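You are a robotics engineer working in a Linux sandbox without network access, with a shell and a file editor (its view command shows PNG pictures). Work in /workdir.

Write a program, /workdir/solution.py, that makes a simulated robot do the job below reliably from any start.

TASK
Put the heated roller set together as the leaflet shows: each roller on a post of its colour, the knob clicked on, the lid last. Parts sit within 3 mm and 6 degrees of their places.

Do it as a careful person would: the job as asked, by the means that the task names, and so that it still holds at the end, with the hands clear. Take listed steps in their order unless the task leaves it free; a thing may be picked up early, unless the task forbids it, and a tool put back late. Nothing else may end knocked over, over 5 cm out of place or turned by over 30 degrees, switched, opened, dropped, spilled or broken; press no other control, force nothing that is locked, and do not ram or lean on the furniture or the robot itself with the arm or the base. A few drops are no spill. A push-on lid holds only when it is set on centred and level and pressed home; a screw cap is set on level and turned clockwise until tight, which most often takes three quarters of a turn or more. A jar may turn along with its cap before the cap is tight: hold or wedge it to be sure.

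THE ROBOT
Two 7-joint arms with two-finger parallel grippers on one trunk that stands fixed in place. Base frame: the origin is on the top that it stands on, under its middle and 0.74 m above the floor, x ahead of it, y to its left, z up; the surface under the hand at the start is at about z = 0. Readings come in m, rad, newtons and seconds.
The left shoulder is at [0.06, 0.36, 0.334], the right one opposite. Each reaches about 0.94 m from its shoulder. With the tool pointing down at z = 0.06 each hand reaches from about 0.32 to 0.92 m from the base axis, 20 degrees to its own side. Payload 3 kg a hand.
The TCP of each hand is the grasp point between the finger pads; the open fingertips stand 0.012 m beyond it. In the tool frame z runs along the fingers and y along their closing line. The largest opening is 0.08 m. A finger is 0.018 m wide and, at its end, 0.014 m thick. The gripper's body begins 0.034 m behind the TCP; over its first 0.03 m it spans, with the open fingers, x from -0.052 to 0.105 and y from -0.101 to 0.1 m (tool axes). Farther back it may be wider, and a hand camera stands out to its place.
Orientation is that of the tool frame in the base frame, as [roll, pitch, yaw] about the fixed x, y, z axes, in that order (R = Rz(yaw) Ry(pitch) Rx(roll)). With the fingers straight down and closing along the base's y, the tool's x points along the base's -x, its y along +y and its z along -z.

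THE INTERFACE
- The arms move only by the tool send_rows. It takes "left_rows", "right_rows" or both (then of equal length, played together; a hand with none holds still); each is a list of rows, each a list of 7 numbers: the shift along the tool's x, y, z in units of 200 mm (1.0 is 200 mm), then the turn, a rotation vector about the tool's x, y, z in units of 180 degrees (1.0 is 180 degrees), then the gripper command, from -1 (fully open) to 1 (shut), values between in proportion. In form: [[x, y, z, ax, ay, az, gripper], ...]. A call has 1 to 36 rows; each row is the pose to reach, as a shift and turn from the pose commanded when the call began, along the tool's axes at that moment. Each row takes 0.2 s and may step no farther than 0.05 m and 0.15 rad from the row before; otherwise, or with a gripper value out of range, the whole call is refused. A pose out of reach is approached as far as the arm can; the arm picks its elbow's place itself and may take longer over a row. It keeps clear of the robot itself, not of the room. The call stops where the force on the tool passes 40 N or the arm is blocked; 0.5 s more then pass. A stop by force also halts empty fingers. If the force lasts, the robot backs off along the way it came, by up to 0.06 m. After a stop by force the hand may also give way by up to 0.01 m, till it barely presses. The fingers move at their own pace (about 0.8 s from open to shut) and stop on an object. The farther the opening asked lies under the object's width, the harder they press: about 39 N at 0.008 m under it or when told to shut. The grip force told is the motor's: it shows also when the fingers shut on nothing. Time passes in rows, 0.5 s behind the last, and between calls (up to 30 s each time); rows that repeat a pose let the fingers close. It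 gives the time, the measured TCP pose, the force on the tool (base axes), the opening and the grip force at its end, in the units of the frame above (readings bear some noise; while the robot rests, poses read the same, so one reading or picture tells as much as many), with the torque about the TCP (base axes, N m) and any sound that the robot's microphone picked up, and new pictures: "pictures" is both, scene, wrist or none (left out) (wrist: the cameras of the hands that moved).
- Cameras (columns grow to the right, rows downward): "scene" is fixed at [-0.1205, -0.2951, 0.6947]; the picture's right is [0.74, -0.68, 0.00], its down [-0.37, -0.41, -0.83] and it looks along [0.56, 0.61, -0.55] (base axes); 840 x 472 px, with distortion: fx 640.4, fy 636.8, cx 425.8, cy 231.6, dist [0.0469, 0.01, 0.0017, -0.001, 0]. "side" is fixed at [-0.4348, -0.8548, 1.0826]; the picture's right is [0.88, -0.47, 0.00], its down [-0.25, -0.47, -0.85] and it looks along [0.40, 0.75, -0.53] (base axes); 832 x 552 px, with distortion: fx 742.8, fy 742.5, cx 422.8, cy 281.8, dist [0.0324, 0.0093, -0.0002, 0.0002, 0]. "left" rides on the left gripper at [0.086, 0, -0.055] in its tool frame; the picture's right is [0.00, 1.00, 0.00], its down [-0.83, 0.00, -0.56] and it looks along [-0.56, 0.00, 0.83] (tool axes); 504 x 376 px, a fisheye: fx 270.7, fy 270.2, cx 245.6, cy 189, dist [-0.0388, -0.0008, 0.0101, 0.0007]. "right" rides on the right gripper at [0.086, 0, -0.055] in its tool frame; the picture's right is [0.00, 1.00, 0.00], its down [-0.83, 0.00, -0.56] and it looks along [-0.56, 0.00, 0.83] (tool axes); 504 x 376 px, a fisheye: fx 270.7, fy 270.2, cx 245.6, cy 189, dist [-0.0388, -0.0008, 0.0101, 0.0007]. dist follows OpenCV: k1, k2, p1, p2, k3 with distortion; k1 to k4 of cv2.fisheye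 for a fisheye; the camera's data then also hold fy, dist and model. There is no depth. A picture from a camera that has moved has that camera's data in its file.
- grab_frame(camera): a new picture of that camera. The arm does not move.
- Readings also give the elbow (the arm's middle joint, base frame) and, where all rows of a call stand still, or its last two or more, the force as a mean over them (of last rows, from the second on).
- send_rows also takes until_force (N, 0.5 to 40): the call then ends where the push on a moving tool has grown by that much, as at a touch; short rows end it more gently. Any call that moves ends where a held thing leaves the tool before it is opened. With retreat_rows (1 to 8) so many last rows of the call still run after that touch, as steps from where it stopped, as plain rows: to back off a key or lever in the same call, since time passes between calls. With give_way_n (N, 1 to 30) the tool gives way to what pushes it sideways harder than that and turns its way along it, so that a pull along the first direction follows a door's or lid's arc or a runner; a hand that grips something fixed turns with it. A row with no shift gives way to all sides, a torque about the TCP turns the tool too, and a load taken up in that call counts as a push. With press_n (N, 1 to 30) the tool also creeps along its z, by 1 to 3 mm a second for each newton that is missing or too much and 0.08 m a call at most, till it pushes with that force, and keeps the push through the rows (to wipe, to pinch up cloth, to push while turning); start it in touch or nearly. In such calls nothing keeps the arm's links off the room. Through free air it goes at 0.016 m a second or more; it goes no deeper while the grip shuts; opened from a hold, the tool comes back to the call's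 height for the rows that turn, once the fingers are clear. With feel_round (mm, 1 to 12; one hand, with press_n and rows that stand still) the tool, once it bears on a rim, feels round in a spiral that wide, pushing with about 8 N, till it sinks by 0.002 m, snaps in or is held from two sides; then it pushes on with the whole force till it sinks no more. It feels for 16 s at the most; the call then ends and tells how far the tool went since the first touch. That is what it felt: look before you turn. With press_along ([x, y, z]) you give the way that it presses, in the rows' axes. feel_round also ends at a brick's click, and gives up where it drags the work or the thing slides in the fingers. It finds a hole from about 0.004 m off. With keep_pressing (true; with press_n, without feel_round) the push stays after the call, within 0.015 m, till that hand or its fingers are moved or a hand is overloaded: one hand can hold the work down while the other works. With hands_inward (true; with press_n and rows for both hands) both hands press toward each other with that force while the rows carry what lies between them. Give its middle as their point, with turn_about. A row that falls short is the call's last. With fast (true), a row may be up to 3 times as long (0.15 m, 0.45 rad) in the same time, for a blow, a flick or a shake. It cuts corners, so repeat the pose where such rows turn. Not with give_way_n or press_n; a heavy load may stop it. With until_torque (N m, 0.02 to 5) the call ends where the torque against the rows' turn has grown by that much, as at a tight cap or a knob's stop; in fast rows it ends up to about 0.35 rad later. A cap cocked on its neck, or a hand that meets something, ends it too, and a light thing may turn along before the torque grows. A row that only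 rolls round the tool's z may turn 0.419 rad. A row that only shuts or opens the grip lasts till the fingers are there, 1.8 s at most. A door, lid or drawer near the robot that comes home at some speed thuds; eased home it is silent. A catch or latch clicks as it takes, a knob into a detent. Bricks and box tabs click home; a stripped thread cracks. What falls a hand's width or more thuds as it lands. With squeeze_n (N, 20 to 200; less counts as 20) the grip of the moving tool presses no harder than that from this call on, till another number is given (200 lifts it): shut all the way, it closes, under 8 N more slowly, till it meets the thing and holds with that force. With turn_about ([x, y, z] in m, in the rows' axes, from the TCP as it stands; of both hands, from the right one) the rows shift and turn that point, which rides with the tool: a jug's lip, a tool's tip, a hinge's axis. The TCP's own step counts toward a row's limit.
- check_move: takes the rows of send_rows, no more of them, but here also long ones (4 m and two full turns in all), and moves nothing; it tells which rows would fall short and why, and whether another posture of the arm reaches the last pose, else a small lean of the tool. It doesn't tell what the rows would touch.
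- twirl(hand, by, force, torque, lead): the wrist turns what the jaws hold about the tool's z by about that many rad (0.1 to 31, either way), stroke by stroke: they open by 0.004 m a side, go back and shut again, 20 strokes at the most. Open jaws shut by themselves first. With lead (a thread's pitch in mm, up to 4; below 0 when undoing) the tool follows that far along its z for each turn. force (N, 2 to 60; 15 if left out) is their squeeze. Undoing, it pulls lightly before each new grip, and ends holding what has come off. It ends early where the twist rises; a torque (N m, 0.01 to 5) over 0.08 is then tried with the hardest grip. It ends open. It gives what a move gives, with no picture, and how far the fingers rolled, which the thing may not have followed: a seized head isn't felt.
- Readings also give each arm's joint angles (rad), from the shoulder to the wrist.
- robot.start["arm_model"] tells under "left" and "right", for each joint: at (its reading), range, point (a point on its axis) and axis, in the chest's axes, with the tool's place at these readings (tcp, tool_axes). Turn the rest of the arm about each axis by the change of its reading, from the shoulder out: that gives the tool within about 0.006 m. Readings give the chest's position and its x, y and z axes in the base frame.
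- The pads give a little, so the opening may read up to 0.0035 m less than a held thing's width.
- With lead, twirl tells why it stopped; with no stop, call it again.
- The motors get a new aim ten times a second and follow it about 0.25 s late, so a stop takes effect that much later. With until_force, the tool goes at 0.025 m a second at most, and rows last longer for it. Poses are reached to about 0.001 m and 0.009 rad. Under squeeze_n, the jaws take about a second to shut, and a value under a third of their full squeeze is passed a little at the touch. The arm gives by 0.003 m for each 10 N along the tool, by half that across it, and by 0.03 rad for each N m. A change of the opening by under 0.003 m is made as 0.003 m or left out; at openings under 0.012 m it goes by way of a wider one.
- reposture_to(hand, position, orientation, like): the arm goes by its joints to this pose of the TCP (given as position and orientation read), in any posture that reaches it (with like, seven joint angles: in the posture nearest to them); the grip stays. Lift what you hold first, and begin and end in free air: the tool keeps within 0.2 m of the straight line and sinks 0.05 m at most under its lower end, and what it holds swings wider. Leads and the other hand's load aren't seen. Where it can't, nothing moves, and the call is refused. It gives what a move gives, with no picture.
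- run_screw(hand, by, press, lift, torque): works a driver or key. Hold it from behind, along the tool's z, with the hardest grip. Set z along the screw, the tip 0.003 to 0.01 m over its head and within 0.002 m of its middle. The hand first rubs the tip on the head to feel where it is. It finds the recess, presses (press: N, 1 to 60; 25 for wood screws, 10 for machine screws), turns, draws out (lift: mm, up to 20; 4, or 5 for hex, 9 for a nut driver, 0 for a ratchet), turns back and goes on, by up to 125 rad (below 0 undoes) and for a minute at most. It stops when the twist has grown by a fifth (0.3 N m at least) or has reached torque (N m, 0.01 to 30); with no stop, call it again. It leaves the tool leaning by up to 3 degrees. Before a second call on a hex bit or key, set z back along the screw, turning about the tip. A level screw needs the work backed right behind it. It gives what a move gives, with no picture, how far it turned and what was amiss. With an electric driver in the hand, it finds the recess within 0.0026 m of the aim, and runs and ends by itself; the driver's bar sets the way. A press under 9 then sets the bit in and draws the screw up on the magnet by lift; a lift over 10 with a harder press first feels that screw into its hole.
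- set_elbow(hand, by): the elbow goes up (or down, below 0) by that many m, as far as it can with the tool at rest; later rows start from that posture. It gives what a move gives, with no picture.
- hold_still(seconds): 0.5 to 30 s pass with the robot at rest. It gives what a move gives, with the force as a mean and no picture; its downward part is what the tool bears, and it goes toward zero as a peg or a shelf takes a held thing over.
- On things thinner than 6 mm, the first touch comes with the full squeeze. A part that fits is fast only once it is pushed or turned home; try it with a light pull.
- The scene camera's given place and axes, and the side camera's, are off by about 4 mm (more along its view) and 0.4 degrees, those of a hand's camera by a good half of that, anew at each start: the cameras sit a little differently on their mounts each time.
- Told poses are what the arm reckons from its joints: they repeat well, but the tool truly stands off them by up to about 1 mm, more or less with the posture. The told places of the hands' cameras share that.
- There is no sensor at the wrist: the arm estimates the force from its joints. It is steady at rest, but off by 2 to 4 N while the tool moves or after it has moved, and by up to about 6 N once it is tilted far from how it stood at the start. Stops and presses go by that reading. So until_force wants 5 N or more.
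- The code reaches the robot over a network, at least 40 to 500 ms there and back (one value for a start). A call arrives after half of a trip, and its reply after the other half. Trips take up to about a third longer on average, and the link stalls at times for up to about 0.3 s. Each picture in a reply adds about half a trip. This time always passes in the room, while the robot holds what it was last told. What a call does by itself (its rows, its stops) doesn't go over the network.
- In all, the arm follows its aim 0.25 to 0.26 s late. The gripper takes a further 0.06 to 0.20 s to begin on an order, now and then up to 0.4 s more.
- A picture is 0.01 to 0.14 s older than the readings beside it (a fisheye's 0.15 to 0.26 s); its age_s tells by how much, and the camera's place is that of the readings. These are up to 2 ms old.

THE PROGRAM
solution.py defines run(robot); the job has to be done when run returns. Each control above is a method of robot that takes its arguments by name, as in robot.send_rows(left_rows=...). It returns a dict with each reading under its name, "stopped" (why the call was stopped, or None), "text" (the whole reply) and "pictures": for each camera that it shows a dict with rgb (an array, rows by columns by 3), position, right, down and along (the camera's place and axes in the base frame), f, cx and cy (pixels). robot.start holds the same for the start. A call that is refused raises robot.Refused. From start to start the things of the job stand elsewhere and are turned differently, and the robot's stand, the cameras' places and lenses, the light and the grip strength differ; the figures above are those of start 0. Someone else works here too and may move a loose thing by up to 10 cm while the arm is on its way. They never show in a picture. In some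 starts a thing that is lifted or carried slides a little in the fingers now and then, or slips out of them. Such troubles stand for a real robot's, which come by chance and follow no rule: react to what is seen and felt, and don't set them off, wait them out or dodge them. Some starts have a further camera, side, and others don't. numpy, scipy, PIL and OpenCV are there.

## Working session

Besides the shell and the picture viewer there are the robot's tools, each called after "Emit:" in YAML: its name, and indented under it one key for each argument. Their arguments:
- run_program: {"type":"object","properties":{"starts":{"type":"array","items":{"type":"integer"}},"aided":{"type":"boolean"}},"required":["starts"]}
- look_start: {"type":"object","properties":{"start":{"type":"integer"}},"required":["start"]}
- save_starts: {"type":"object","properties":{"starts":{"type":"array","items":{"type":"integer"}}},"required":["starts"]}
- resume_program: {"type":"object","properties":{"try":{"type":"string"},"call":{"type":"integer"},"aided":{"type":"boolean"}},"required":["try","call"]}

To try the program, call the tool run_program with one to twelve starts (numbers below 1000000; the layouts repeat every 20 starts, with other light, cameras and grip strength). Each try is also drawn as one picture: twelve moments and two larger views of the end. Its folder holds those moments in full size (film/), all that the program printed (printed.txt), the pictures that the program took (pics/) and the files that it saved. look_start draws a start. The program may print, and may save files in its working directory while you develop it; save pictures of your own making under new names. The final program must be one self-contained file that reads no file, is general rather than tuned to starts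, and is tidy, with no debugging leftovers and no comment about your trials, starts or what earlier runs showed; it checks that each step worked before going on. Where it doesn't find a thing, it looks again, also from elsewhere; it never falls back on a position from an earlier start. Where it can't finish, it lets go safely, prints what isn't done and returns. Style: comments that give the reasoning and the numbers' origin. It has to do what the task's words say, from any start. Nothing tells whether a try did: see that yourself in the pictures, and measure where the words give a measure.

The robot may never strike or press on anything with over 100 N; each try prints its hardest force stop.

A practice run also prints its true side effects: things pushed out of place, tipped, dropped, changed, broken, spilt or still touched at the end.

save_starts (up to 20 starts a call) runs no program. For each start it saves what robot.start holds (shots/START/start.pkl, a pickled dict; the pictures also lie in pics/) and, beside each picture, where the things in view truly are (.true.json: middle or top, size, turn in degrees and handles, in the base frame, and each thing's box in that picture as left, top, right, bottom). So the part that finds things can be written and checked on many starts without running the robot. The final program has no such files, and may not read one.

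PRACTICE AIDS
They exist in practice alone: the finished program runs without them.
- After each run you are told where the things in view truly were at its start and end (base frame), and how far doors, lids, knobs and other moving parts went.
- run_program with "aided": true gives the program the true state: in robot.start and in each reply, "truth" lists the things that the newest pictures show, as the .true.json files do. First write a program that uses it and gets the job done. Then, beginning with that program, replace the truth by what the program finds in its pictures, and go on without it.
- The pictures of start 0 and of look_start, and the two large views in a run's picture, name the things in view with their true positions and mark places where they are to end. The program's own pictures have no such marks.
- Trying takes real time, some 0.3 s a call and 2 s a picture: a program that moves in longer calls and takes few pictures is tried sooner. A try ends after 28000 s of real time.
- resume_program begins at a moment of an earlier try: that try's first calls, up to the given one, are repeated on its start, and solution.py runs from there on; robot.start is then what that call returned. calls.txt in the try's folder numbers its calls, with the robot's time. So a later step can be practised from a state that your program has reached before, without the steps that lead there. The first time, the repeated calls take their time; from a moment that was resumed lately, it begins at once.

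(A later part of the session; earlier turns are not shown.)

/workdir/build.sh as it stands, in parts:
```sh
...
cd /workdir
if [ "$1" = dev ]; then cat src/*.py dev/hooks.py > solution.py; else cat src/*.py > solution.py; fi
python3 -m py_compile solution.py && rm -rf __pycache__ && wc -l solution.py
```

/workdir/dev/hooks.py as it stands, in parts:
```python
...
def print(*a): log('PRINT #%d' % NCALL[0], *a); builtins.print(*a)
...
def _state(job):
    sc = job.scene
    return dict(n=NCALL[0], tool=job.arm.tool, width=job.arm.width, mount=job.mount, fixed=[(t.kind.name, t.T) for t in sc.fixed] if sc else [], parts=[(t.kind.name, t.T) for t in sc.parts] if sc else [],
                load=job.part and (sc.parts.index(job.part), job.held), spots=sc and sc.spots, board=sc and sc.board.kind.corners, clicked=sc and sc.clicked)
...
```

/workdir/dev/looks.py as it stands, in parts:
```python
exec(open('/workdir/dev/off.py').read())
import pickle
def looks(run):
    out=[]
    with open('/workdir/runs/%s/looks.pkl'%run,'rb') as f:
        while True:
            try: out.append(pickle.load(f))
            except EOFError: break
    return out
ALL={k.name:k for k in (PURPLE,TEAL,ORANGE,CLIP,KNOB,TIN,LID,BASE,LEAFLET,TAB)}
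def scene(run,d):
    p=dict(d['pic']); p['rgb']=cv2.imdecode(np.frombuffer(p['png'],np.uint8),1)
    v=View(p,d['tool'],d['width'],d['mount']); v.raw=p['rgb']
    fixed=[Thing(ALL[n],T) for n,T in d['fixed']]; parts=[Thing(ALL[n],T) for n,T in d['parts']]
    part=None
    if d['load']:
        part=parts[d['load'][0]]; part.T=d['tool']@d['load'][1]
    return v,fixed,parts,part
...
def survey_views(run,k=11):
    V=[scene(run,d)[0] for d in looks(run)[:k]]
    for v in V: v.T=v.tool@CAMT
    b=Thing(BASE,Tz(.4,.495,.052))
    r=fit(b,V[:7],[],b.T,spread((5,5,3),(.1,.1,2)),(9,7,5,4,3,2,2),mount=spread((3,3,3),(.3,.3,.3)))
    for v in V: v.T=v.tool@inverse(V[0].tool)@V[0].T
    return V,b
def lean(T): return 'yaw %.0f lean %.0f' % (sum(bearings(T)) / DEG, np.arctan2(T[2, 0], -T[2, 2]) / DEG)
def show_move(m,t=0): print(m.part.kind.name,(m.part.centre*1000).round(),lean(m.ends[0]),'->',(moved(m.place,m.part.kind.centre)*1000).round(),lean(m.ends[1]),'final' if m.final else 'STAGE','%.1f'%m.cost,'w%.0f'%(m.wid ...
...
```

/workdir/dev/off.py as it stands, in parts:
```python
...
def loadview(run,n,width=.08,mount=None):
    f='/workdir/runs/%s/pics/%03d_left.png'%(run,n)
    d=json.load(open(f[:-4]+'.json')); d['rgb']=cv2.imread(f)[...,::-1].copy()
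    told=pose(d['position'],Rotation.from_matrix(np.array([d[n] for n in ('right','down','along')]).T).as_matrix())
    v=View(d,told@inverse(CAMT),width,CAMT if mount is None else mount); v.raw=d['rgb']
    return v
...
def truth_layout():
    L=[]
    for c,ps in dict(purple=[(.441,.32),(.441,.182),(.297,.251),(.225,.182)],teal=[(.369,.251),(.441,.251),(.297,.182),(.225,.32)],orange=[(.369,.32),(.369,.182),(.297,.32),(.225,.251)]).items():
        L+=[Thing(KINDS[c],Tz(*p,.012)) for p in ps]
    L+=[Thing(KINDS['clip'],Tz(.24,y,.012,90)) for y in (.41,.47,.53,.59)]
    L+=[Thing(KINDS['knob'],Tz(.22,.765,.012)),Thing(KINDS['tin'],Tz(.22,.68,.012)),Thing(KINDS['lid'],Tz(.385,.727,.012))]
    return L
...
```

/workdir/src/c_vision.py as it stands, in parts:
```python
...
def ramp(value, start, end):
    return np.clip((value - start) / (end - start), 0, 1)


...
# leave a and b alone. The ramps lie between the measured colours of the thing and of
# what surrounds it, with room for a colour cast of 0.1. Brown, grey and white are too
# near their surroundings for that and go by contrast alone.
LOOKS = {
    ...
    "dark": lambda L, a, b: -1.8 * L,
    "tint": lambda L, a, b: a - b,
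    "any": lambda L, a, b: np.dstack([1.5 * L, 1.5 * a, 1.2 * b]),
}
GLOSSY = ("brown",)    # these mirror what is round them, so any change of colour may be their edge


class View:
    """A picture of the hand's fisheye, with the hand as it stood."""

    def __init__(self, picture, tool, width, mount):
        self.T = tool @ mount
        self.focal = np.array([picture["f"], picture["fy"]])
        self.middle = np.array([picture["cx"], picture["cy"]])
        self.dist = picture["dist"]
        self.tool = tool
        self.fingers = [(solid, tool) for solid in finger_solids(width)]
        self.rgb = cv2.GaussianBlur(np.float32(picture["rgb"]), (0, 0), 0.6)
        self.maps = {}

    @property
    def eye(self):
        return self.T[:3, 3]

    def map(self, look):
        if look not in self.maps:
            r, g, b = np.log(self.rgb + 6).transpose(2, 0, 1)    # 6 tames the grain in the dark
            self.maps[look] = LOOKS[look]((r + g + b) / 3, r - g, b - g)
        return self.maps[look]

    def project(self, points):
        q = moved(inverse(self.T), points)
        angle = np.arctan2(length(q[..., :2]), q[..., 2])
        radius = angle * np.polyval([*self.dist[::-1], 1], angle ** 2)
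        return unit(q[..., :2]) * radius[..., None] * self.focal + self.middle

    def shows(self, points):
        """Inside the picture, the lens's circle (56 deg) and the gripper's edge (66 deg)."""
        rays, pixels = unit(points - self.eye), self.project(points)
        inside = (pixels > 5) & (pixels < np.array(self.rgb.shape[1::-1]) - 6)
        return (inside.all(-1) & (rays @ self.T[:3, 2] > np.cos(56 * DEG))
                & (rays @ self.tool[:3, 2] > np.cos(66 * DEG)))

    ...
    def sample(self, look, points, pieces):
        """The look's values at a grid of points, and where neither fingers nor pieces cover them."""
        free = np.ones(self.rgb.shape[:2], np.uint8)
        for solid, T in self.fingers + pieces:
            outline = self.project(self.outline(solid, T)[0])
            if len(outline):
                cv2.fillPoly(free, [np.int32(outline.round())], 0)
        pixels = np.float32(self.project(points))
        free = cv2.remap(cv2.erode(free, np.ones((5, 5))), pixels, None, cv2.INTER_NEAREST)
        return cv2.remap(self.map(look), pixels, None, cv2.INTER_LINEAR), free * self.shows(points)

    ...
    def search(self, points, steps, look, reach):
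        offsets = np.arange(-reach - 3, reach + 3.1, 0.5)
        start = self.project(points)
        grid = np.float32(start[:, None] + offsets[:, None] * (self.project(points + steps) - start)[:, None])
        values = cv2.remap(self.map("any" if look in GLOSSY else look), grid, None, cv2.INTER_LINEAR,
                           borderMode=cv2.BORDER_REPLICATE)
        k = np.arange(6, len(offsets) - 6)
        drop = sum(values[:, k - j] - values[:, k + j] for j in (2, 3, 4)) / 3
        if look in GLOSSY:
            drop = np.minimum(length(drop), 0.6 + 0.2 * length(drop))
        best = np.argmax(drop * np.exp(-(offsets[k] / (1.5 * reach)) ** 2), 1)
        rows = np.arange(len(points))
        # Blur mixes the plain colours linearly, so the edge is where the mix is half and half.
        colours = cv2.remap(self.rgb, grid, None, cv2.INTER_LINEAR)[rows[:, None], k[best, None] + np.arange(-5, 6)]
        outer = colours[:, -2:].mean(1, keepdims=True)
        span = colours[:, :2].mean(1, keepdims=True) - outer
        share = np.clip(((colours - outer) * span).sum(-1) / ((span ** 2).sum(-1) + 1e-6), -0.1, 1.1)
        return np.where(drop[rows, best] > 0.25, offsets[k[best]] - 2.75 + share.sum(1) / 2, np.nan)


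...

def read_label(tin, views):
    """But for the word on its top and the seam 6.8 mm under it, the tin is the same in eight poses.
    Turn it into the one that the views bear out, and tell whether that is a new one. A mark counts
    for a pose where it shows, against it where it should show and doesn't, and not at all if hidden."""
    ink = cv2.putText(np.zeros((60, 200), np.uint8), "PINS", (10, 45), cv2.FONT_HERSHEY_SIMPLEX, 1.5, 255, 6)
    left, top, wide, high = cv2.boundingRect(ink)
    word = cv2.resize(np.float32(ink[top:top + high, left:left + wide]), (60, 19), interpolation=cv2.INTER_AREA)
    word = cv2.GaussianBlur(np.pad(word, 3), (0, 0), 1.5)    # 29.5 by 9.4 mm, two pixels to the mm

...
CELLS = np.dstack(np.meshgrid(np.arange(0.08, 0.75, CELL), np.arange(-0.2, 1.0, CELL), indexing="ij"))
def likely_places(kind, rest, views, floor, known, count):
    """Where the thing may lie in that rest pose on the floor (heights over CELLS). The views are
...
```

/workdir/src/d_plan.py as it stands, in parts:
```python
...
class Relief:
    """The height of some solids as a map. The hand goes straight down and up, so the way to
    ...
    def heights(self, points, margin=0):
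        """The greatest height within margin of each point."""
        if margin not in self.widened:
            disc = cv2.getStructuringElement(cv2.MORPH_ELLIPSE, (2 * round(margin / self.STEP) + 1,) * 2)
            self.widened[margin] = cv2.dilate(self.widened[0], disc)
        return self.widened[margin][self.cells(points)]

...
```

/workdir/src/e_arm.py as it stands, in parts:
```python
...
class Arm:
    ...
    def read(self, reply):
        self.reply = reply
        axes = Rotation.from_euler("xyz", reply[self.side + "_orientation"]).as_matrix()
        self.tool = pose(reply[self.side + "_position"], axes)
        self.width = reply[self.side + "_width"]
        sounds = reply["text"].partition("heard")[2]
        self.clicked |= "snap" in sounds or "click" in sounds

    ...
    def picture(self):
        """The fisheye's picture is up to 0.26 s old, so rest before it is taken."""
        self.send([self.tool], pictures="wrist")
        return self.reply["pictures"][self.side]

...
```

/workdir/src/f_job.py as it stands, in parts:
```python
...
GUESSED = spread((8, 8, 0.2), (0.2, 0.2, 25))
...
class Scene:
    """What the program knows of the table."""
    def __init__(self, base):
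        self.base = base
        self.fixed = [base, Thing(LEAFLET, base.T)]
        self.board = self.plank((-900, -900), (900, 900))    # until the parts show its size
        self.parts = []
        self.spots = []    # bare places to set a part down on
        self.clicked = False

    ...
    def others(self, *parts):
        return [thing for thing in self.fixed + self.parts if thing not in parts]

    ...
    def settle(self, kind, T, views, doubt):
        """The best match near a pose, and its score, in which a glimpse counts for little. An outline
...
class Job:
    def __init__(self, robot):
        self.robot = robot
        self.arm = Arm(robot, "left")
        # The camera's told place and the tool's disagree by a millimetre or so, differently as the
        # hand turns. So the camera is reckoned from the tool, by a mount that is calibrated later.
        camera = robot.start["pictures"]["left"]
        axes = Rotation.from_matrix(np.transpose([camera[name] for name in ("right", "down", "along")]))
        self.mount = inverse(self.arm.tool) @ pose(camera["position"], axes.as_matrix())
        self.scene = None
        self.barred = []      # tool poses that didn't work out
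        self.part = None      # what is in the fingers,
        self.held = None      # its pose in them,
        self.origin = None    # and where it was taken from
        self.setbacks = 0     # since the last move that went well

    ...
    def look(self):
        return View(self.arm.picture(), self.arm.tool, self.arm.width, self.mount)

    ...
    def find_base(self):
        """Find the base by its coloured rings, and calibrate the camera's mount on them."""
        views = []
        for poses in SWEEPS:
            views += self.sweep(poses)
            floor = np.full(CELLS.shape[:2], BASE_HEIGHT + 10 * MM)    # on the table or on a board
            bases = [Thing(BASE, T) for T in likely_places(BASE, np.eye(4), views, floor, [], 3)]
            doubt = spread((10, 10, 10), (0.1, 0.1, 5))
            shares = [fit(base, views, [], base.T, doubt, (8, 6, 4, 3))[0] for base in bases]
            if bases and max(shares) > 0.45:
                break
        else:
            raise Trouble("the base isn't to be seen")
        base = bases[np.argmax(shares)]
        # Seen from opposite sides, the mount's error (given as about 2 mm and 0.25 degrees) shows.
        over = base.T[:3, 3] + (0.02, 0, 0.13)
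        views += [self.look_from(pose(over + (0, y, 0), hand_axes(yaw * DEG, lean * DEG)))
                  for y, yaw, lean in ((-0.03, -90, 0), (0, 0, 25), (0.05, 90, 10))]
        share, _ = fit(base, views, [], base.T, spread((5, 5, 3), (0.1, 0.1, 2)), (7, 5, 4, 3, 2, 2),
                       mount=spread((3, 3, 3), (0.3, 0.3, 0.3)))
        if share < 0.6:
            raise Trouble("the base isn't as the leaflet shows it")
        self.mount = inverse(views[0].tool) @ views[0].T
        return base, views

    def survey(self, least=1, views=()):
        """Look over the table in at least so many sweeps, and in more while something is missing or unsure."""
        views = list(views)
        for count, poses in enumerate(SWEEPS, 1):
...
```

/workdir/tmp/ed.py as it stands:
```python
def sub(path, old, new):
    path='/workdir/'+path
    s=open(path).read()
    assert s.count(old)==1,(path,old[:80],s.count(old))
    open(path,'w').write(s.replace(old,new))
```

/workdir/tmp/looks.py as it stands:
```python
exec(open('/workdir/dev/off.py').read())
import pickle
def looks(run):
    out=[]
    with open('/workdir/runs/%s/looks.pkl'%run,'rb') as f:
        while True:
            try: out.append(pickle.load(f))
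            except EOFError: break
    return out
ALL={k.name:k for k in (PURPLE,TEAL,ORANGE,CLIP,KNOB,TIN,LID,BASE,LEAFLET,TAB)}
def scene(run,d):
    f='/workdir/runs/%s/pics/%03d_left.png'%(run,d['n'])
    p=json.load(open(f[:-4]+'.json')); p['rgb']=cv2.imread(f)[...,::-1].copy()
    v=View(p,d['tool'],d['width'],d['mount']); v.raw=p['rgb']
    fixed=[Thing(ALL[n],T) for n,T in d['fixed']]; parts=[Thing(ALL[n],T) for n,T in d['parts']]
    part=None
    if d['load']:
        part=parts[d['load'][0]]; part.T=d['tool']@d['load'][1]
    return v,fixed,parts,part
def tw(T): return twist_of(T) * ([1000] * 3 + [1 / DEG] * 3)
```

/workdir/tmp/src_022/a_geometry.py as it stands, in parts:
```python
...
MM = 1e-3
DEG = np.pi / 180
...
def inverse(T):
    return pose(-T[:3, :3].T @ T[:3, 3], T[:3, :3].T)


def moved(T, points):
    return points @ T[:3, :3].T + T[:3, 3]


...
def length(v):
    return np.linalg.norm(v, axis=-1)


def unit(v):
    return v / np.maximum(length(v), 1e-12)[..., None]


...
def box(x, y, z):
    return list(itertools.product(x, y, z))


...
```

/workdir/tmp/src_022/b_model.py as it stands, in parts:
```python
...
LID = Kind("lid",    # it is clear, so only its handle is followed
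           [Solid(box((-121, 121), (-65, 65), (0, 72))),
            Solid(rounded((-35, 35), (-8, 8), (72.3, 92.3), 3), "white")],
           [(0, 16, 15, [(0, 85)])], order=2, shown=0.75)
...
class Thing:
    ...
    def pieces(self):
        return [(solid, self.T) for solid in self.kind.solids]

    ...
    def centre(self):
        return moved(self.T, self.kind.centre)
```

View /workdir/tmp/a.png

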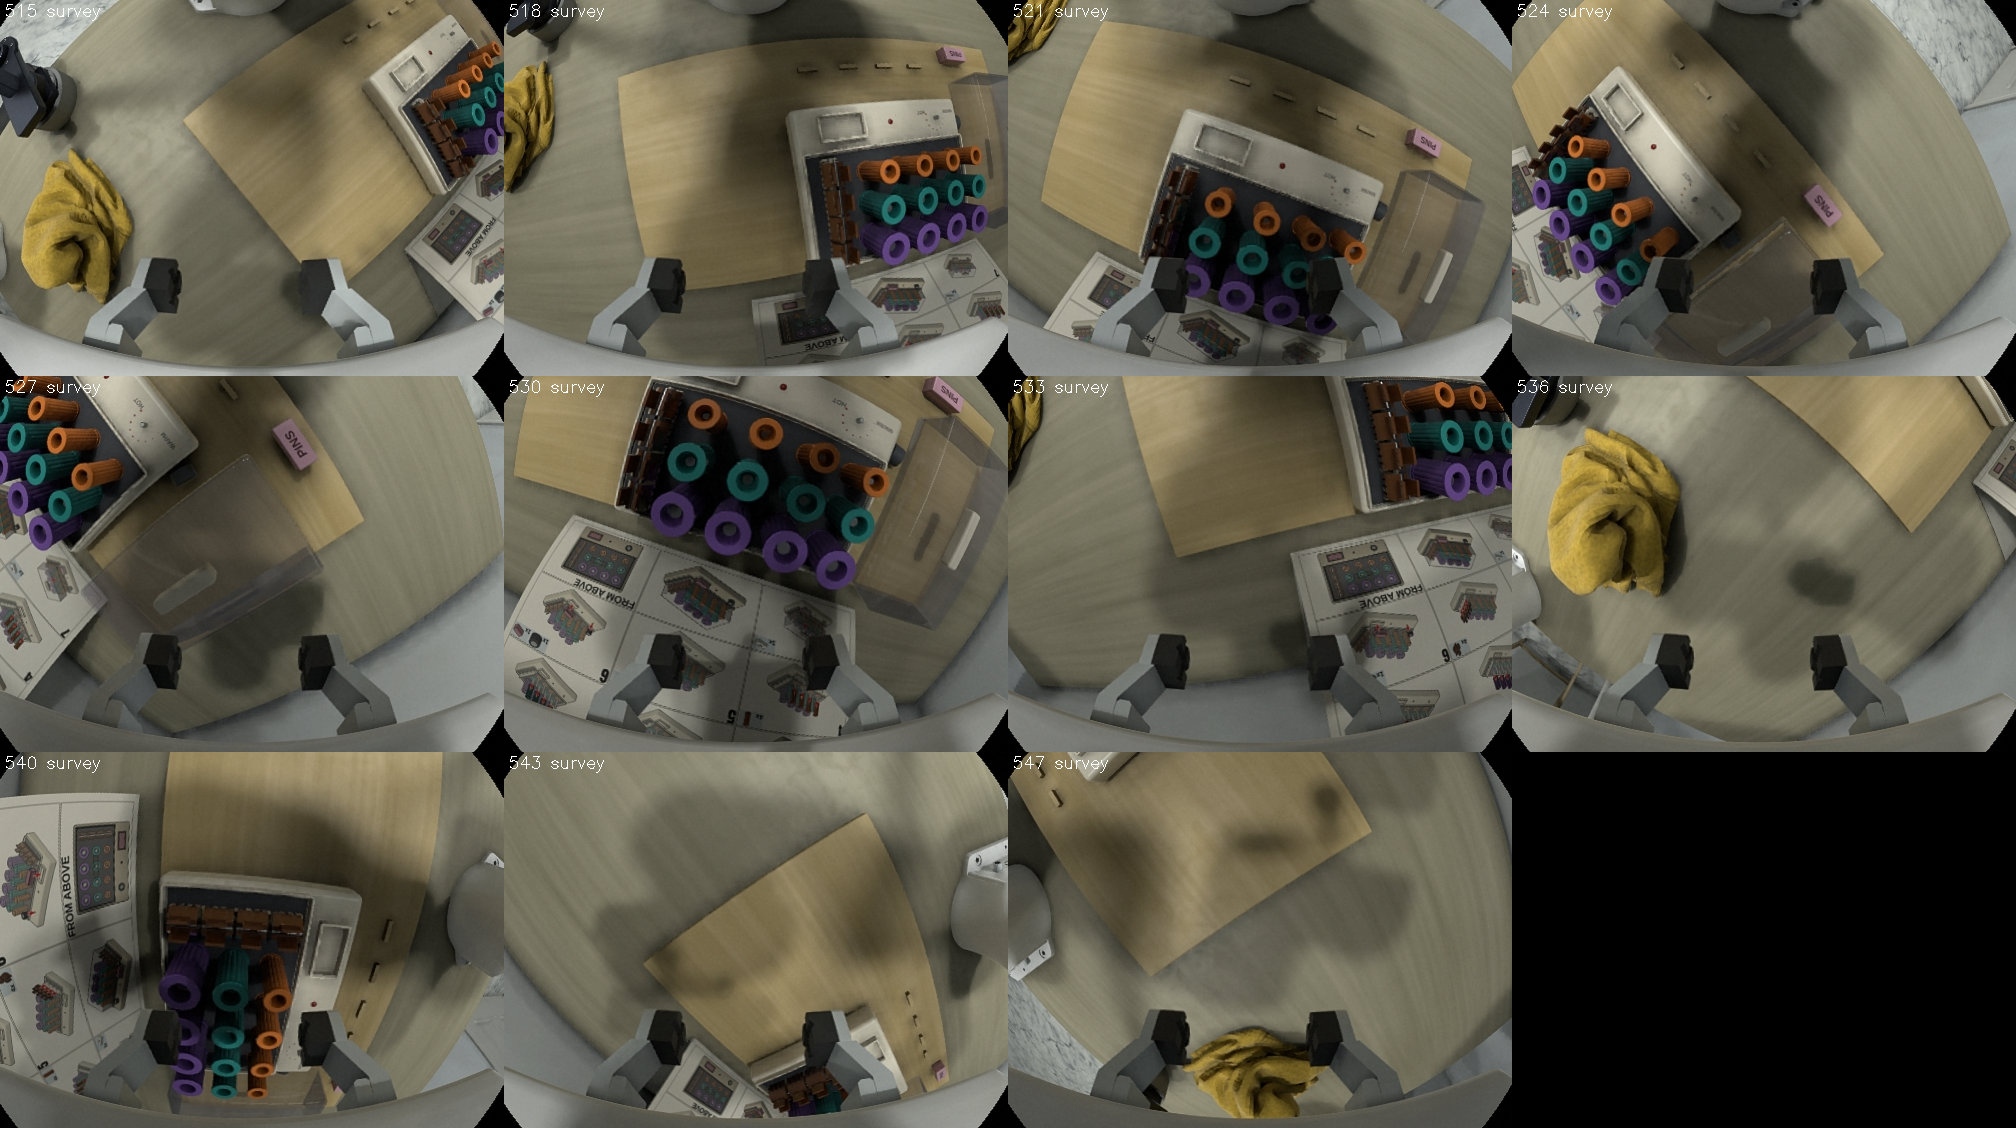

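```bash
cd /workdir; for f in runs/0*/log.txt; do awk -v f=$f '/^MOVE /{m=$0} /STOPPED.*left the tool/{sub(/.*measured one/,""); split(m,a," "); print substr(f,6,14), substr(m,6,75), "| at", $0}' $f; done | cut -c1-170; echo; for f in runs/0[12]*/log.txt; do echo -n "$(echo $f | cut -c6-19 | tr -d '/l') $(grep -c 'STOPPED.*left the tool' $f)/$(grep -c "isn't where" $f); "; done
```

```text
022_start36/lo #101 teal roller [441. 251.  44.] yaw -29 lean -0 -> [422. 588.  84.] yaw 3 | at  [0.4411, 0.2517, 0.1359] 0.0 
022_start36/lo #401 tin [448.  78.  13.] yaw -60 lean 10 -> [328. 425.  66.] yaw -0 lean 1 | at  [0.3972, 0.3516, 0.1424] 0.0085 : thud
022_start36/lo #426 tin [474. 297.  26.] yaw -24 lean 10 -> [398. 237.  25.] yaw 60 lean 1 | at  [0.3949, 0.2313, 0.0885] 0.036 
022_start39/lo #163 teal roller [226. 320.  43.] yaw -40 lean 40 -> [423. 448.  83.] yaw - | at  [0.23, 0.3167, 0.1366] 0.0 
022_start39/lo #418 tin [448.  78.  13.] yaw -60 lean 10 -> [329. 425.  65.] yaw 0 lean 10 | at  [0.4558, 0.1422, 0.1423] 0.0 : thud
022_start42/lo #130 teal roller [297. 182.  44.] yaw -39 lean 5 -> [422. 494.  84.] yaw 45 | at  [0.2968, 0.1813, 0.1448] 0.0 
022_start42/lo #153 teal roller [297. 182.  44.] yaw -42 lean 5 -> [422. 494.  84.] yaw 45 | at  [0.2962, 0.1822, 0.1406] 0.0 
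022_start43/lo #308 clip [240. 410.  36.] yaw 91 lean 55 -> [398. 237.  36.] yaw -30 lean  | at  [0.2389, 0.4168, 0.1549] 0.0 
027_start2007/ #1360 clip [343.  -2.  19.] yaw -210 lean -0 -> [419. 335.  35.] yaw 60 lea | at  [0.4195, 0.1644, 0.0835] 0.0 
027_start3010/ #165 orange roller [369. 181.  44.] yaw -39 lean -0 -> [385. 588.  84.] yaw | at  [0.3678, 0.1814, 0.16] 0.0 
027_start4012/ #53 purple roller [441. 181.  44.] yaw -43 lean -0 -> [465. 541.  84.] yaw  | at  [0.4669, 0.2391, 0.186] 0.0 : thud

010_start22o 0/0; 010_start23o 0/0; 010_start24o 0/0; 010_start25o 0/0; 010_start26o 0/0; 010_start27o 0/0; 011_start25o 0/0; 012_start25o 0/0; 013_start28o 0/0; 013_start29o 0/0; 013_start30o 0/0; 014_start31o 0/0; 016_start1og 0/0; 016_start10o 0/0; 016_start12o 0/0; 016_start14o 0/0; 016_start17o 0/0; 016_start2og 0/0; 016_start4og 0/0; 016_start5og 0/0; 016_start7og 0/0; 016_start8og 0/0; 017_start1og 0/0; 017_start12o 0/0; 017_start14o 0/0; 017_start17o 0/0; 017_start5og 0/0; 017_start7og 0/0; 018_start1og 0/0; 019_start1og 0/0; 020_start32o 0/0; 020_start33o 0/0; 020_start34o 0/1; 020_start35o 0/0; 021_start34o 0/0; 022_start36o 3/0; 022_start37o 0/0; 022_start38o 0/0; 022_start39o 2/0; 022_start40o 0/0; 022_start41o 0/0; 022_start42o 2/0; 022_start43o 1/0; 022_start44o 0/0; 022_start45o 0/1; 023_start36o 0/0; 024_start43o 0/0; 025_start43o 0/0; 026_start43o 0/0; 027_start1001 0/1; 027_start1002 0/0; 027_start1003 0/0; 027_start1004 0/0; 027_start2005 0/1; 027_start2006 0/0; 027_start2007 1/2; 027_start3008 0/0; 027_start3009 0/1; 027_start3010 1/0; 027_start4011 0/1; 027_start4012 1/0; 
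```

```bash
cd /workdir; cat > tmp/t_col.py <<'E'
exec(open('/workdir/dev/looks.py').read())
def lab(v,P):
    ok=v.shows(P); px=np.float32(v.project(P[ok]))[None]
    if not ok.any(): return np.zeros((0,3))
    c=np.log(cv2.remap(v.rgb,px,None,cv2.INTER_LINEAR)[0]+6); return np.c_[c.mean(1),c[:,0]-c[:,1],c[:,2]-c[:,1]]
def grid(x,y,z,r,n=9): return np.array([(x+i,y+j,z) for i in np.linspace(-r,r,n) for j in np.linspace(-r,r,n)])
S=dict(cloth=grid(.22,-.06,.03,.03),board=grid(.333,.215,.012,.008),table=grid(.5,.05,0,.02),handle=grid(.385,.727,.104,.004),knob=grid(.22,.765,.028,.009),
  clip=np.vstack([grid(.24,y,.04,.004,4) for y in (.41,.47,.53,.59)]),orange=np.vstack([grid(x,y,.04,.003,3) for x,y in [(.369,.32),(.369,.182),(.297,.32),(.225,.251)]]),panel=grid(.32,.53,.052,.01))
for run in sorted(os.listdir('runs')):
    if not run.startswith(('020','022','027')): continue
    V=[scene(run,d)[0] for d in looks(run)[:4]]
    out=run[4:].ljust(10)
    for k,P in S.items():
        c=np.vstack([lab(v,P) for v in V]); m=np.median(c,0); y=-c[:,1]-c[:,2]
        out+=' %s %.2f %.2f y%.2f|'%(k[:3],m[1],m[2],np.percentile(y,10 if k=='cloth' else 90))
    print(out)
E
python3 tmp/t_col.py
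```

```text
start32    clo 0.21 -0.86 y0.53| boa 0.14 -0.32 y0.21| tab 0.05 -0.19 y0.16| han 0.06 -0.13 y0.08| kno 0.01 -0.03 y0.11| cli 0.23 -0.19 y0.07| ora 0.59 -0.83 y0.34| pan 0.05 -0.13 y0.10|
start33    clo 0.22 -0.80 y0.46| boa 0.14 -0.32 y0.19| tab 0.06 -0.17 y0.12| han 0.07 -0.10 y0.04| kno 0.02 -0.01 y0.08| cli 0.28 -0.30 y0.11| ora 0.63 -0.83 y0.29| pan 0.06 -0.10 y0.05|
start34    clo 0.21 -0.87 y0.55| boa 0.14 -0.34 y0.25| tab 0.05 -0.22 y0.19| han 0.05 -0.14 y0.11| kno 0.01 -0.06 y0.15| cli 0.25 -0.25 y0.10| ora 0.60 -0.89 y0.40| pan 0.04 -0.15 y0.12|
start35    clo 0.13 -0.81 y0.56| boa 0.05 -0.27 y0.24| tab -0.03 -0.15 y0.19| han -0.03 -0.08 y0.12| kno -0.08 0.02 y0.15| cli 0.14 -0.14 y0.14| ora 0.53 -0.79 y0.35| pan -0.03 -0.08 y0.13|
start36    clo 0.21 -0.84 y0.49| boa 0.14 -0.30 y0.20| tab 0.06 -0.18 y0.14| han 0.05 -0.10 y0.06| kno 0.01 -0.02 y0.13| cli 0.24 -0.17 y0.04| ora 0.59 -0.82 y0.34| pan 0.05 -0.11 y0.08|
start37    clo 0.21 -0.80 y0.48| boa 0.13 -0.27 y0.15| tab 0.06 -0.15 y0.10| han 0.05 -0.06 y0.02| kno 0.01 0.01 y0.10| cli 0.25 -0.16 y-0.01| ora 0.63 -0.79 y0.26| pan 0.05 -0.07 y0.03|
start38    clo 0.19 -0.81 y0.48| boa 0.11 -0.26 y0.17| tab 0.04 -0.15 y0.12| han 0.03 -0.07 y0.05| kno -0.02 0.02 y0.11| cli 0.22 -0.21 y0.07| ora 0.59 -0.78 y0.27| pan 0.03 -0.07 y0.06|
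start39    clo 0.18 -0.79 y0.49| boa 0.10 -0.26 y0.20| tab 0.02 -0.13 y0.14| han 0.01 -0.07 y0.07| kno -0.03 0.04 y0.06| cli 0.20 -0.12 y0.05| ora 0.54 -0.71 y0.29| pan 0.02 -0.06 y0.07|
start40    clo 0.15 -0.82 y0.54| boa 0.08 -0.29 y0.23| tab -0.00 -0.16 y0.17| han -0.01 -0.07 y0.09| kno -0.05 0.01 y0.14| cli 0.22 -0.23 y0.13| ora 0.56 -0.80 y0.36| pan -0.01 -0.08 y0.11|
start41    clo 0.15 -0.79 y0.52| boa 0.08 -0.26 y0.23| tab -0.02 -0.12 y0.17| han 0.00 -0.06 y0.07| kno -0.05 0.01 y0.17| cli 0.14 -0.11 y0.08| ora 0.55 -0.76 y0.35| pan -0.00 -0.07 y0.10|
start42    clo 0.23 -0.84 y0.49| boa 0.16 -0.34 y0.20| tab 0.07 -0.20 y0.14| han 0.07 -0.13 y0.06| kno 0.02 -0.03 y0.03| cli 0.27 -0.19 y0.08| ora 0.63 -0.87 y0.31| pan 0.07 -0.13 y0.07|
start43    clo 0.13 -0.80 y0.54| boa 0.06 -0.27 y0.24| tab -0.02 -0.15 y0.19| han -0.02 -0.07 y0.11| kno -0.06 -0.02 y0.24| cli 0.17 -0.16 y0.12| ora 0.51 -0.75 y0.34| pan -0.03 -0.08 y0.14|
start44    clo 0.20 -0.79 y0.46| boa 0.12 -0.27 y0.17| tab 0.02 -0.13 y0.13| han 0.04 -0.07 y0.04| kno -0.02 0.03 y0.01| cli 0.24 -0.16 y0.03| ora 0.60 -0.80 y0.27| pan 0.03 -0.07 y0.05|
start45    clo 0.30 -0.90 y0.49| boa 0.22 -0.38 y0.18| tab 0.14 -0.24 y0.11| han 0.13 -0.17 y0.05| kno 0.10 -0.10 y0.13| cli 0.34 -0.27 y0.02| ora 0.69 -0.92 y0.33| pan 0.14 -0.18 y0.05|
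start1001  clo 0.19 -0.79 y0.51| boa 0.12 -0.27 y0.17| tab 0.03 -0.14 y0.12| han 0.03 -0.07 y0.04| kno -0.01 0.02 y0.08| cli 0.20 -0.15 y0.07| ora 0.57 -0.76 y0.24| pan 0.03 -0.07 y0.06|
start1002  clo 0.18 -0.81 y0.50| boa 0.10 -0.30 y0.23| tab 0.03 -0.16 y0.17| han 0.02 -0.08 y0.08| kno -0.03 0.01 y0.09| cli 0.19 -0.17 y0.13| ora 0.56 -0.75 y0.33| pan 0.02 -0.09 y0.10|
start1003  clo 0.25 -0.85 y0.48| boa 0.17 -0.32 y0.17| tab 0.09 -0.20 y0.12| han 0.08 -0.12 y0.06| kno 0.04 -0.04 y0.11| cli 0.26 -0.20 y0.03| ora 0.62 -0.83 y0.30| pan 0.08 -0.13 y0.07|
start1004  clo 0.22 -0.85 y0.48| boa 0.14 -0.31 y0.20| tab 0.06 -0.18 y0.13| han 0.06 -0.11 y0.06| kno 0.03 -0.04 y0.16| cli 0.27 -0.20 y0.01| ora 0.60 -0.82 y0.34| pan 0.06 -0.12 y0.08|
start2005  clo 0.24 -0.95 y0.55| boa 0.16 -0.40 y0.26| tab 0.07 -0.25 y0.19| han 0.07 -0.17 y0.11| kno 0.03 -0.09 y0.18| cli 0.26 -0.22 y0.09| ora 0.63 -0.91 y0.39| pan 0.07 -0.18 y0.13|
start2006  clo 0.18 -0.82 y0.54| boa 0.11 -0.31 y0.22| tab 0.03 -0.18 y0.16| han 0.03 -0.09 y0.08| kno 0.01 -0.07 y0.22| cli 0.20 -0.17 y0.06| ora 0.56 -0.80 y0.30| pan 0.02 -0.10 y0.09|
start2007  clo 0.22 -0.86 y0.47| boa 0.14 -0.34 y0.22| tab 0.06 -0.21 y0.16| han 0.05 -0.13 y0.09| kno 0.03 -0.07 y0.17| cli 0.23 -0.20 y0.10| ora 0.60 -0.84 y0.37| pan 0.05 -0.13 y0.10|
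start3008  clo 0.17 -0.82 y0.53| boa 0.09 -0.27 y0.20| tab 0.01 -0.15 y0.15| han 0.00 -0.08 y0.08| kno -0.03 0.01 y0.12| cli 0.21 -0.15 y0.06| ora 0.57 -0.78 y0.31| pan 0.01 -0.08 y0.10|
start3009  clo 0.11 -0.72 y0.50| boa 0.03 -0.22 y0.20| tab -0.05 -0.09 y0.15| han -0.05 -0.02 y0.08| kno -0.10 0.08 y0.05| cli 0.14 -0.09 y0.04| ora 0.49 -0.67 y0.25| pan -0.05 -0.02 y0.08|
start3010  clo 0.17 -0.84 y0.49| boa 0.10 -0.29 y0.21| tab 0.02 -0.18 y0.17| han 0.02 -0.09 y0.08| kno -0.02 -0.05 y0.20| cli 0.21 -0.18 y0.05| ora 0.56 -0.80 y0.32| pan 0.02 -0.10 y0.10|
start4011  clo 0.02 -0.72 y0.61| boa -0.05 -0.22 y0.28| tab -0.13 -0.09 y0.22| han -0.13 -0.01 y0.15| kno -0.18 0.07 y0.19| cli 0.03 -0.08 y0.16| ora 0.40 -0.69 y0.34| pan -0.14 -0.01 y0.16|
start4012  clo 0.19 -0.88 y0.53| boa 0.11 -0.34 y0.24| tab 0.03 -0.21 y0.19| han 0.01 -0.11 y0.11| kno -0.02 -0.03 y0.14| cli 0.18 -0.19 y0.13| ora 0.59 -0.86 y0.38| pan 0.02 -0.12 y0.13|
```

```bash
cd /workdir; cat > tmp/t_wb.py <<'E'
exec(open('/workdir/dev/looks.py').read())
def grid(x,y,z,r,n=9): return np.array([(x+i,y+j,z) for i in np.linspace(-r,r,n) for j in np.linspace(-r,r,n)])
for run in sorted(os.listdir('runs')):
    if not run.startswith(('020','022','027')): continue
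    D=looks(run); V=[scene(run,d)[0] for d in D[:4]+D[4:100:4]]
    H=[]
    for v in V:
        ray=unit(np.array([(np.sin(a*DEG),y,np.cos(a*DEG)) for a in (-70.5,-70,-69.5) for y in np.linspace(-.5,.5,21)]))
        px=v.project(v.eye+ray@v.tool[:3,:3].T)
        c=cv2.remap(v.rgb,np.float32(px)[None],None,cv2.INTER_LINEAR,borderMode=cv2.BORDER_REPLICATE)[0]
        c=np.log(np.median(c,0)); H.append((c.mean(),c[0]-c[1],c[2]-c[1]))
    H=np.array(H); P=grid(.32,.53,.052,.01)
    c=np.vstack([np.log(cv2.remap(v.rgb,np.float32(v.project(P))[None],None,cv2.INTER_LINEAR)[0]) for v in V[:4] if v.shows(P).all()]); p=np.median(np.c_[c[:,0]-c[:,1],c[:,2]-c[:,1]],0)
    print(run[4:].ljust(10),np.median(H,0),H.std(0),'panel-housing',p-np.median(H,0)[1:],px[[10,31,52],1].round(),v.rgb.shape)
E
python3 tmp/t_wb.py
```

```text
start32    [ 4.19  0.05 -0.15] [0.24 0.04 0.09] panel-housing [0.01 0.01] [358. 356. 354.] (376, 504, 3)
start33    [ 4.57  0.06 -0.16] [0.27 0.05 0.09] panel-housing [0.   0.06] [357. 355. 353.] (376, 504, 3)
start34    [ 4.14  0.05 -0.15] [0.3 0.1 0.1] panel-housing [-0. -0.] [358. 356. 353.] (376, 504, 3)
start35    [ 4.18 -0.04 -0.06] [0.31 0.15 0.12] panel-housing [ 0.01 -0.03] [357. 354. 352.] (376, 504, 3)
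start36    [ 4.25  0.04 -0.1 ] [0.19 0.04 0.06] panel-housing [ 0.01 -0.01] [358. 356. 354.] (376, 504, 3)
start37    [ 3.94  0.05 -0.11] [0.22 0.05 0.1 ] panel-housing [0.   0.03] [358. 356. 353.] (376, 504, 3)
start38    [ 4.2   0.04 -0.1 ] [0.27 0.09 0.11] panel-housing [-0.01  0.03] [356. 354. 352.] (376, 504, 3)
start39    [ 4.11  0.01 -0.08] [0.35 0.1  0.16] panel-housing [0.   0.02] [358. 356. 354.] (376, 504, 3)
start40    [ 4.04 -0.01 -0.12] [0.29 0.09 0.13] panel-housing [-0.    0.03] [357. 354. 352.] (376, 504, 3)
start41    [ 3.98 -0.03 -0.07] [0.21 0.02 0.07] panel-housing [ 0.03 -0.  ] [358. 355. 353.] (376, 504, 3)
start42    [ 4.21  0.07 -0.14] [0.21 0.04 0.06] panel-housing [0. 0.] [357. 354. 352.] (376, 504, 3)
start43    [ 4.16 -0.04 -0.09] [0.18 0.04 0.08] panel-housing [0.02 0.01] [358. 355. 353.] (376, 504, 3)
start44    [ 4.06  0.03 -0.1 ] [0.27 0.09 0.1 ] panel-housing [0.01 0.03] [358. 356. 353.] (376, 504, 3)
start45    [ 4.31  0.15 -0.19] [0.28 0.12 0.08] panel-housing [-0.01  0.01] [357. 355. 353.] (376, 504, 3)
start1001  [ 4.52  0.03 -0.07] [0.18 0.02 0.06] panel-housing [ 0. -0.] [356. 354. 352.] (376, 504, 3)
start1002  [ 4.24  0.02 -0.11] [0.24 0.05 0.14] panel-housing [-0.    0.02] [357. 355. 352.] (376, 504, 3)
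start1003  [ 4.45  0.08 -0.14] [0.19 0.02 0.06] panel-housing [-0.    0.01] [357. 355. 353.] (376, 504, 3)
start1004  [ 4.22  0.06 -0.14] [0.18 0.03 0.16] panel-housing [0.   0.01] [357. 355. 352.] (376, 504, 3)
start2005  [ 4.04  0.06 -0.21] [0.19 0.03 0.08] panel-housing [0.01 0.02] [358. 355. 353.] (376, 504, 3)
start2006  [ 4.25  0.02 -0.12] [0.19 0.02 0.06] panel-housing [0.   0.02] [358. 355. 353.] (376, 504, 3)
start2007  [ 4.11  0.04 -0.15] [0.16 0.02 0.07] panel-housing [0.01 0.01] [358. 356. 353.] (376, 504, 3)
start3008  [ 4.22 -0.02 -0.06] [0.17 0.02 0.05] panel-housing [ 0.02 -0.02] [357. 355. 352.] (376, 504, 3)
start3009  [ 4.27 -0.07 -0.01] [0.21 0.04 0.07] panel-housing [ 0.02 -0.01] [358. 356. 354.] (376, 504, 3)
start3010  [ 4.04  0.   -0.13] [0.2  0.03 0.06] panel-housing [0.01 0.02] [358. 355. 353.] (376, 504, 3)
start4011  [ 4.37 -0.15 -0.01] [0.19 0.02 0.06] panel-housing [0.01 0.  ] [357. 355. 352.] (376, 504, 3)
start4012  [ 3.94  0.01 -0.13] [0.31 0.15 0.16] panel-housing [0.01 0.01] [357. 355. 353.] (376, 504, 3)
```

```bash
cd /workdir; cp -r src tmp/src_027; cat tmp/ed.py; cat > tmp/e1.py <<'E'
exec(open('/workdir/tmp/ed.py').read())
V='src/c_vision.py'; J='src/f_job.py'
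sub(V,'''# what surrounds it, with room for a colour cast of 0.1. Brown, grey and white are too
# near their surroundings for that and go by contrast alone.''','''# what surrounds it. Brown, grey and white are too near their surroundings for that and
# go by contrast alone.''')
sub(V,'''    "tint": lambda L, a, b: a - b,
''','''    "tint": lambda L, a, b: a - b,
    "yellow": lambda L, a, b: ramp(cv2.blur(-a - b, (5, 5)), .38, .46),
''')
sub(V,'''GLOSSY = ("brown",)    # these mirror what is round them, so any change of colour may be their edge
''','''GLOSSY = ("brown",)    # these mirror what is round them, so any change of colour may be their edge
FOREIGN = "yellow"     # no part is of this colour, while the folds of a cloth fit almost any outline
PANEL_COLOUR = np.array([1.04, 1, 0.9])    # the control panel's off-white, for which the ramps hold
''')
sub(V,'''    def __init__(self, picture, tool, width, mount):''','''    def __init__(self, picture, tool, width, mount, gains):''')
sub(V,'''        self.rgb = cv2.GaussianBlur(np.float32(picture["rgb"]), (0, 0), 0.6)
        self.maps = {}
''','''        self.rgb = cv2.GaussianBlur(np.float32(picture["rgb"]), (0, 0), 0.6)
        self.balance(gains)

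    def balance(self, gains):
        self.rgb, self.maps = np.float32(self.rgb * gains), {}
''')
sub(V,'''        """The look's values at a grid of points, and where neither fingers nor pieces cover them."""
        free = np.ones(self.rgb.shape[:2], np.uint8)''','''        """The look's values at a grid of points, and where no fingers, pieces or foreign things cover them."""
        free = np.uint8(self.map(FOREIGN) < 0.5)''')
sub(V,'''        return np.where(drop[rows, best] > 0.25, offsets''','''        foreign = cv2.remap(self.map(FOREIGN), grid, None, cv2.INTER_NEAREST)[rows, k[best] - 5] > 0.5
        return np.where((drop[rows, best] > 0.25) & ~foreign, offsets''')
sub(V,'''def read_label(tin, views):''','''def colour_gains(base, views):
    """What takes the colour cast of camera and light out of the pictures."""
    panel = moved(base.T, np.array(box(range(-90, -60, 5), range(15, 50, 5), [0])) * MM)    # between lamp and knob
    pixels = [view.rgb[tuple(np.int32(view.project(panel[view.shows(panel)])).T[::-1])] for view in views]
    gains = PANEL_COLOUR / (np.vstack(pixels) + 1)
    return np.median(gains / gains[:, 1:2], axis=0)


def read_label(tin, views):''')
sub(J,'''        self.scene = None
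''','''        self.gains = np.ones(3)
        self.scene = None
''')
sub(J,'self.arm.width, self.mount)','self.arm.width, self.mount, self.gains)')
sub(J,'''and calibrate the camera's mount on them."""''','''and calibrate the camera's mount and colours on it."""''')
sub(J,'''        self.mount = inverse(views[0].tool) @ views[0].T
''','''        self.mount = inverse(views[0].tool) @ views[0].T
        gains = colour_gains(base, views)
        self.gains = self.gains * gains
        for view in views:
            view.balance(gains)
''')
sub('dev/looks.py',"v=View(p,d['tool'],d['width'],d['mount'])","v=View(p,d['tool'],d['width'],d['mount'],GAINS.get(run,np.ones(3)))")
sub('dev/looks.py',"def scene(run,d):","GAINS={}\ndef scene(run,d):")
sub('dev/looks.py',"    V=[scene(run,d)[0] for d in looks(run)[:k]]","    GAINS.pop(run,0); V=[scene(run,d)[0] for d in looks(run)[:k]]")
sub('dev/looks.py',"    return V,b\n","    GAINS[run]=colour_gains(b,V[:7])\n    for v in V: v.balance(GAINS[run])\n    return V,b\n")
sub('dev/off.py',"CAMT if mount is None else mount)","CAMT if mount is None else mount,np.ones(3))")
sub('dev/hooks.py',"mount=job.mount,","mount=job.mount, gains=job.gains,")
E
python3 tmp/e1.py; cat dev/resume.py res.sh; cat > tmp/t_lid2.py <<'E'
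exec(open('/workdir/dev/looks.py').read())
for run in sys.argv[1:]:
    V,b=survey_views(run,11)
    sc=Scene(b); sc.parts=[p for p in truth_layout() if p.kind is not LID]
    floor = Relief([sc.board.pieces[0], sc.base.pieces[0]]).heights(CELLS)
    out=[]
    for T in likely_places(LID,np.eye(4),V,floor,sc.others(),8):
        s,p=sc.settle(LID,T,V,GUESSED); out.append(('*' if length(p.centre[:2]-(.385,.727))<.005 else '')+'%.2f'%s)
    print(run,GAINS[run],*out,flush=True)
E
(python3 tmp/t_lid2.py 027_start4011 027_start1001 027_start3008 022_start39 027_start3009 022_start45 022_start40 &  python3 tmp/t_lid2.py 027_start1002 027_start1003 027_start2005 027_start2007 022_start36 022_start37 022_start41 020_start35; wait)
```

```text
def sub(path, old, new):
    path='/workdir/'+path
    s=open(path).read()
    assert s.count(old)==1,(path,old[:80],s.count(old))
    open(path,'w').write(s.replace(old,new))

ALL = {k.name: k for k in (PURPLE, TEAL, ORANGE, CLIP, KNOB, TIN, LID, BASE, LEAFLET, TAB)}
def restore(job, run, call):
    with open('/workdir/runs/%s/looks.pkl' % run, 'rb') as f:
        while True:
            d = pickle.load(f)
            if d['n'] == call: break
    fixed = [Thing(ALL[n], T) for n, T in d['fixed']]
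    sc = job.scene = Scene(fixed[0]); sc.fixed = fixed; sc.parts = [Thing(ALL[n], T) for n, T in d['parts']]
    sc.spots = d['spots']; sc.board = sc.plank(d['board'].min(0) / MM, d['board'].max(0) / MM); sc.clicked = d['clicked']
    job.mount = d['mount']; job.arm.opening = job.arm.width; NCALL[0] = call
    if d['load']:
        job.part, job.held = sc.parts[d['load'][0]], d['load'][1]; job.arm.opening = 0; job.arm.holding = job.arm.width; job.origin = job.part.T
#!/bin/sh
cd /workdir; ./build.sh dev; echo "RUN, CALL = '$1', $2" >> solution.py; cat dev/resume.py tmp/res.py >> solution.py
027_start1002 [1.02 1.   0.98] 0.50 0.21 0.00 0.00 *0.90 0.00 0.00 0.20
027_start4011 [1.2  1.   0.91] 0.00 0.49 0.17 0.21 *0.74 0.24 0.16 0.21
027_start1003 [0.96 1.   1.02] 0.00 0.34 0.33 *0.84 0.00 0.24 0.62 0.45
027_start1001 [1.01 1.   0.97] 0.16 0.47 *0.87 0.27 0.24 0.22 0.37 0.18
027_start2005 [0.96 1.   1.09] 0.32 0.57 0.43 0.22 *0.84 0.00 0.00 0.49
027_start3008 [1.04 1.   0.97] 0.35 0.33 *0.82 0.24 0.00 0.27 0.00 0.18
027_start2007 [0.98 1.   1.03] 0.00 *0.80 0.36 0.55 0.22 0.00 0.47 0.10
022_start39 [1.02 1.   0.96] 0.00 0.28 0.45 0.22 *0.94 0.32 0.56 0.23
022_start36 [0.99 1.   1.  ] 0.00 0.33 0.27 0.44 *0.82 0.55 0.31 0.00
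027_start3009 [1.1  1.   0.92] 0.19 0.21 0.47 *0.85 0.21 0.10 0.19 0.16
022_start37 [0.99 1.   0.97] 0.27 0.11 *0.81 0.00 0.48 0.23 0.00 0.22
022_start45 [0.91 1.   1.07] 0.00 *0.85 0.35 0.18 0.47 0.29 0.00 0.55
022_start41 [1.05 1.   0.96] *0.82 0.48 0.34 0.62 0.38 0.27 0.19 0.23
022_start40 [1.05 1.   0.98] 0.00 *0.80 0.18 0.35 0.16 0.48 0.31 0.17
020_start35 [1.08 1.   0.98] 0.00 0.14 *0.80 0.31 0.18 0.24 0.17 0.58
```

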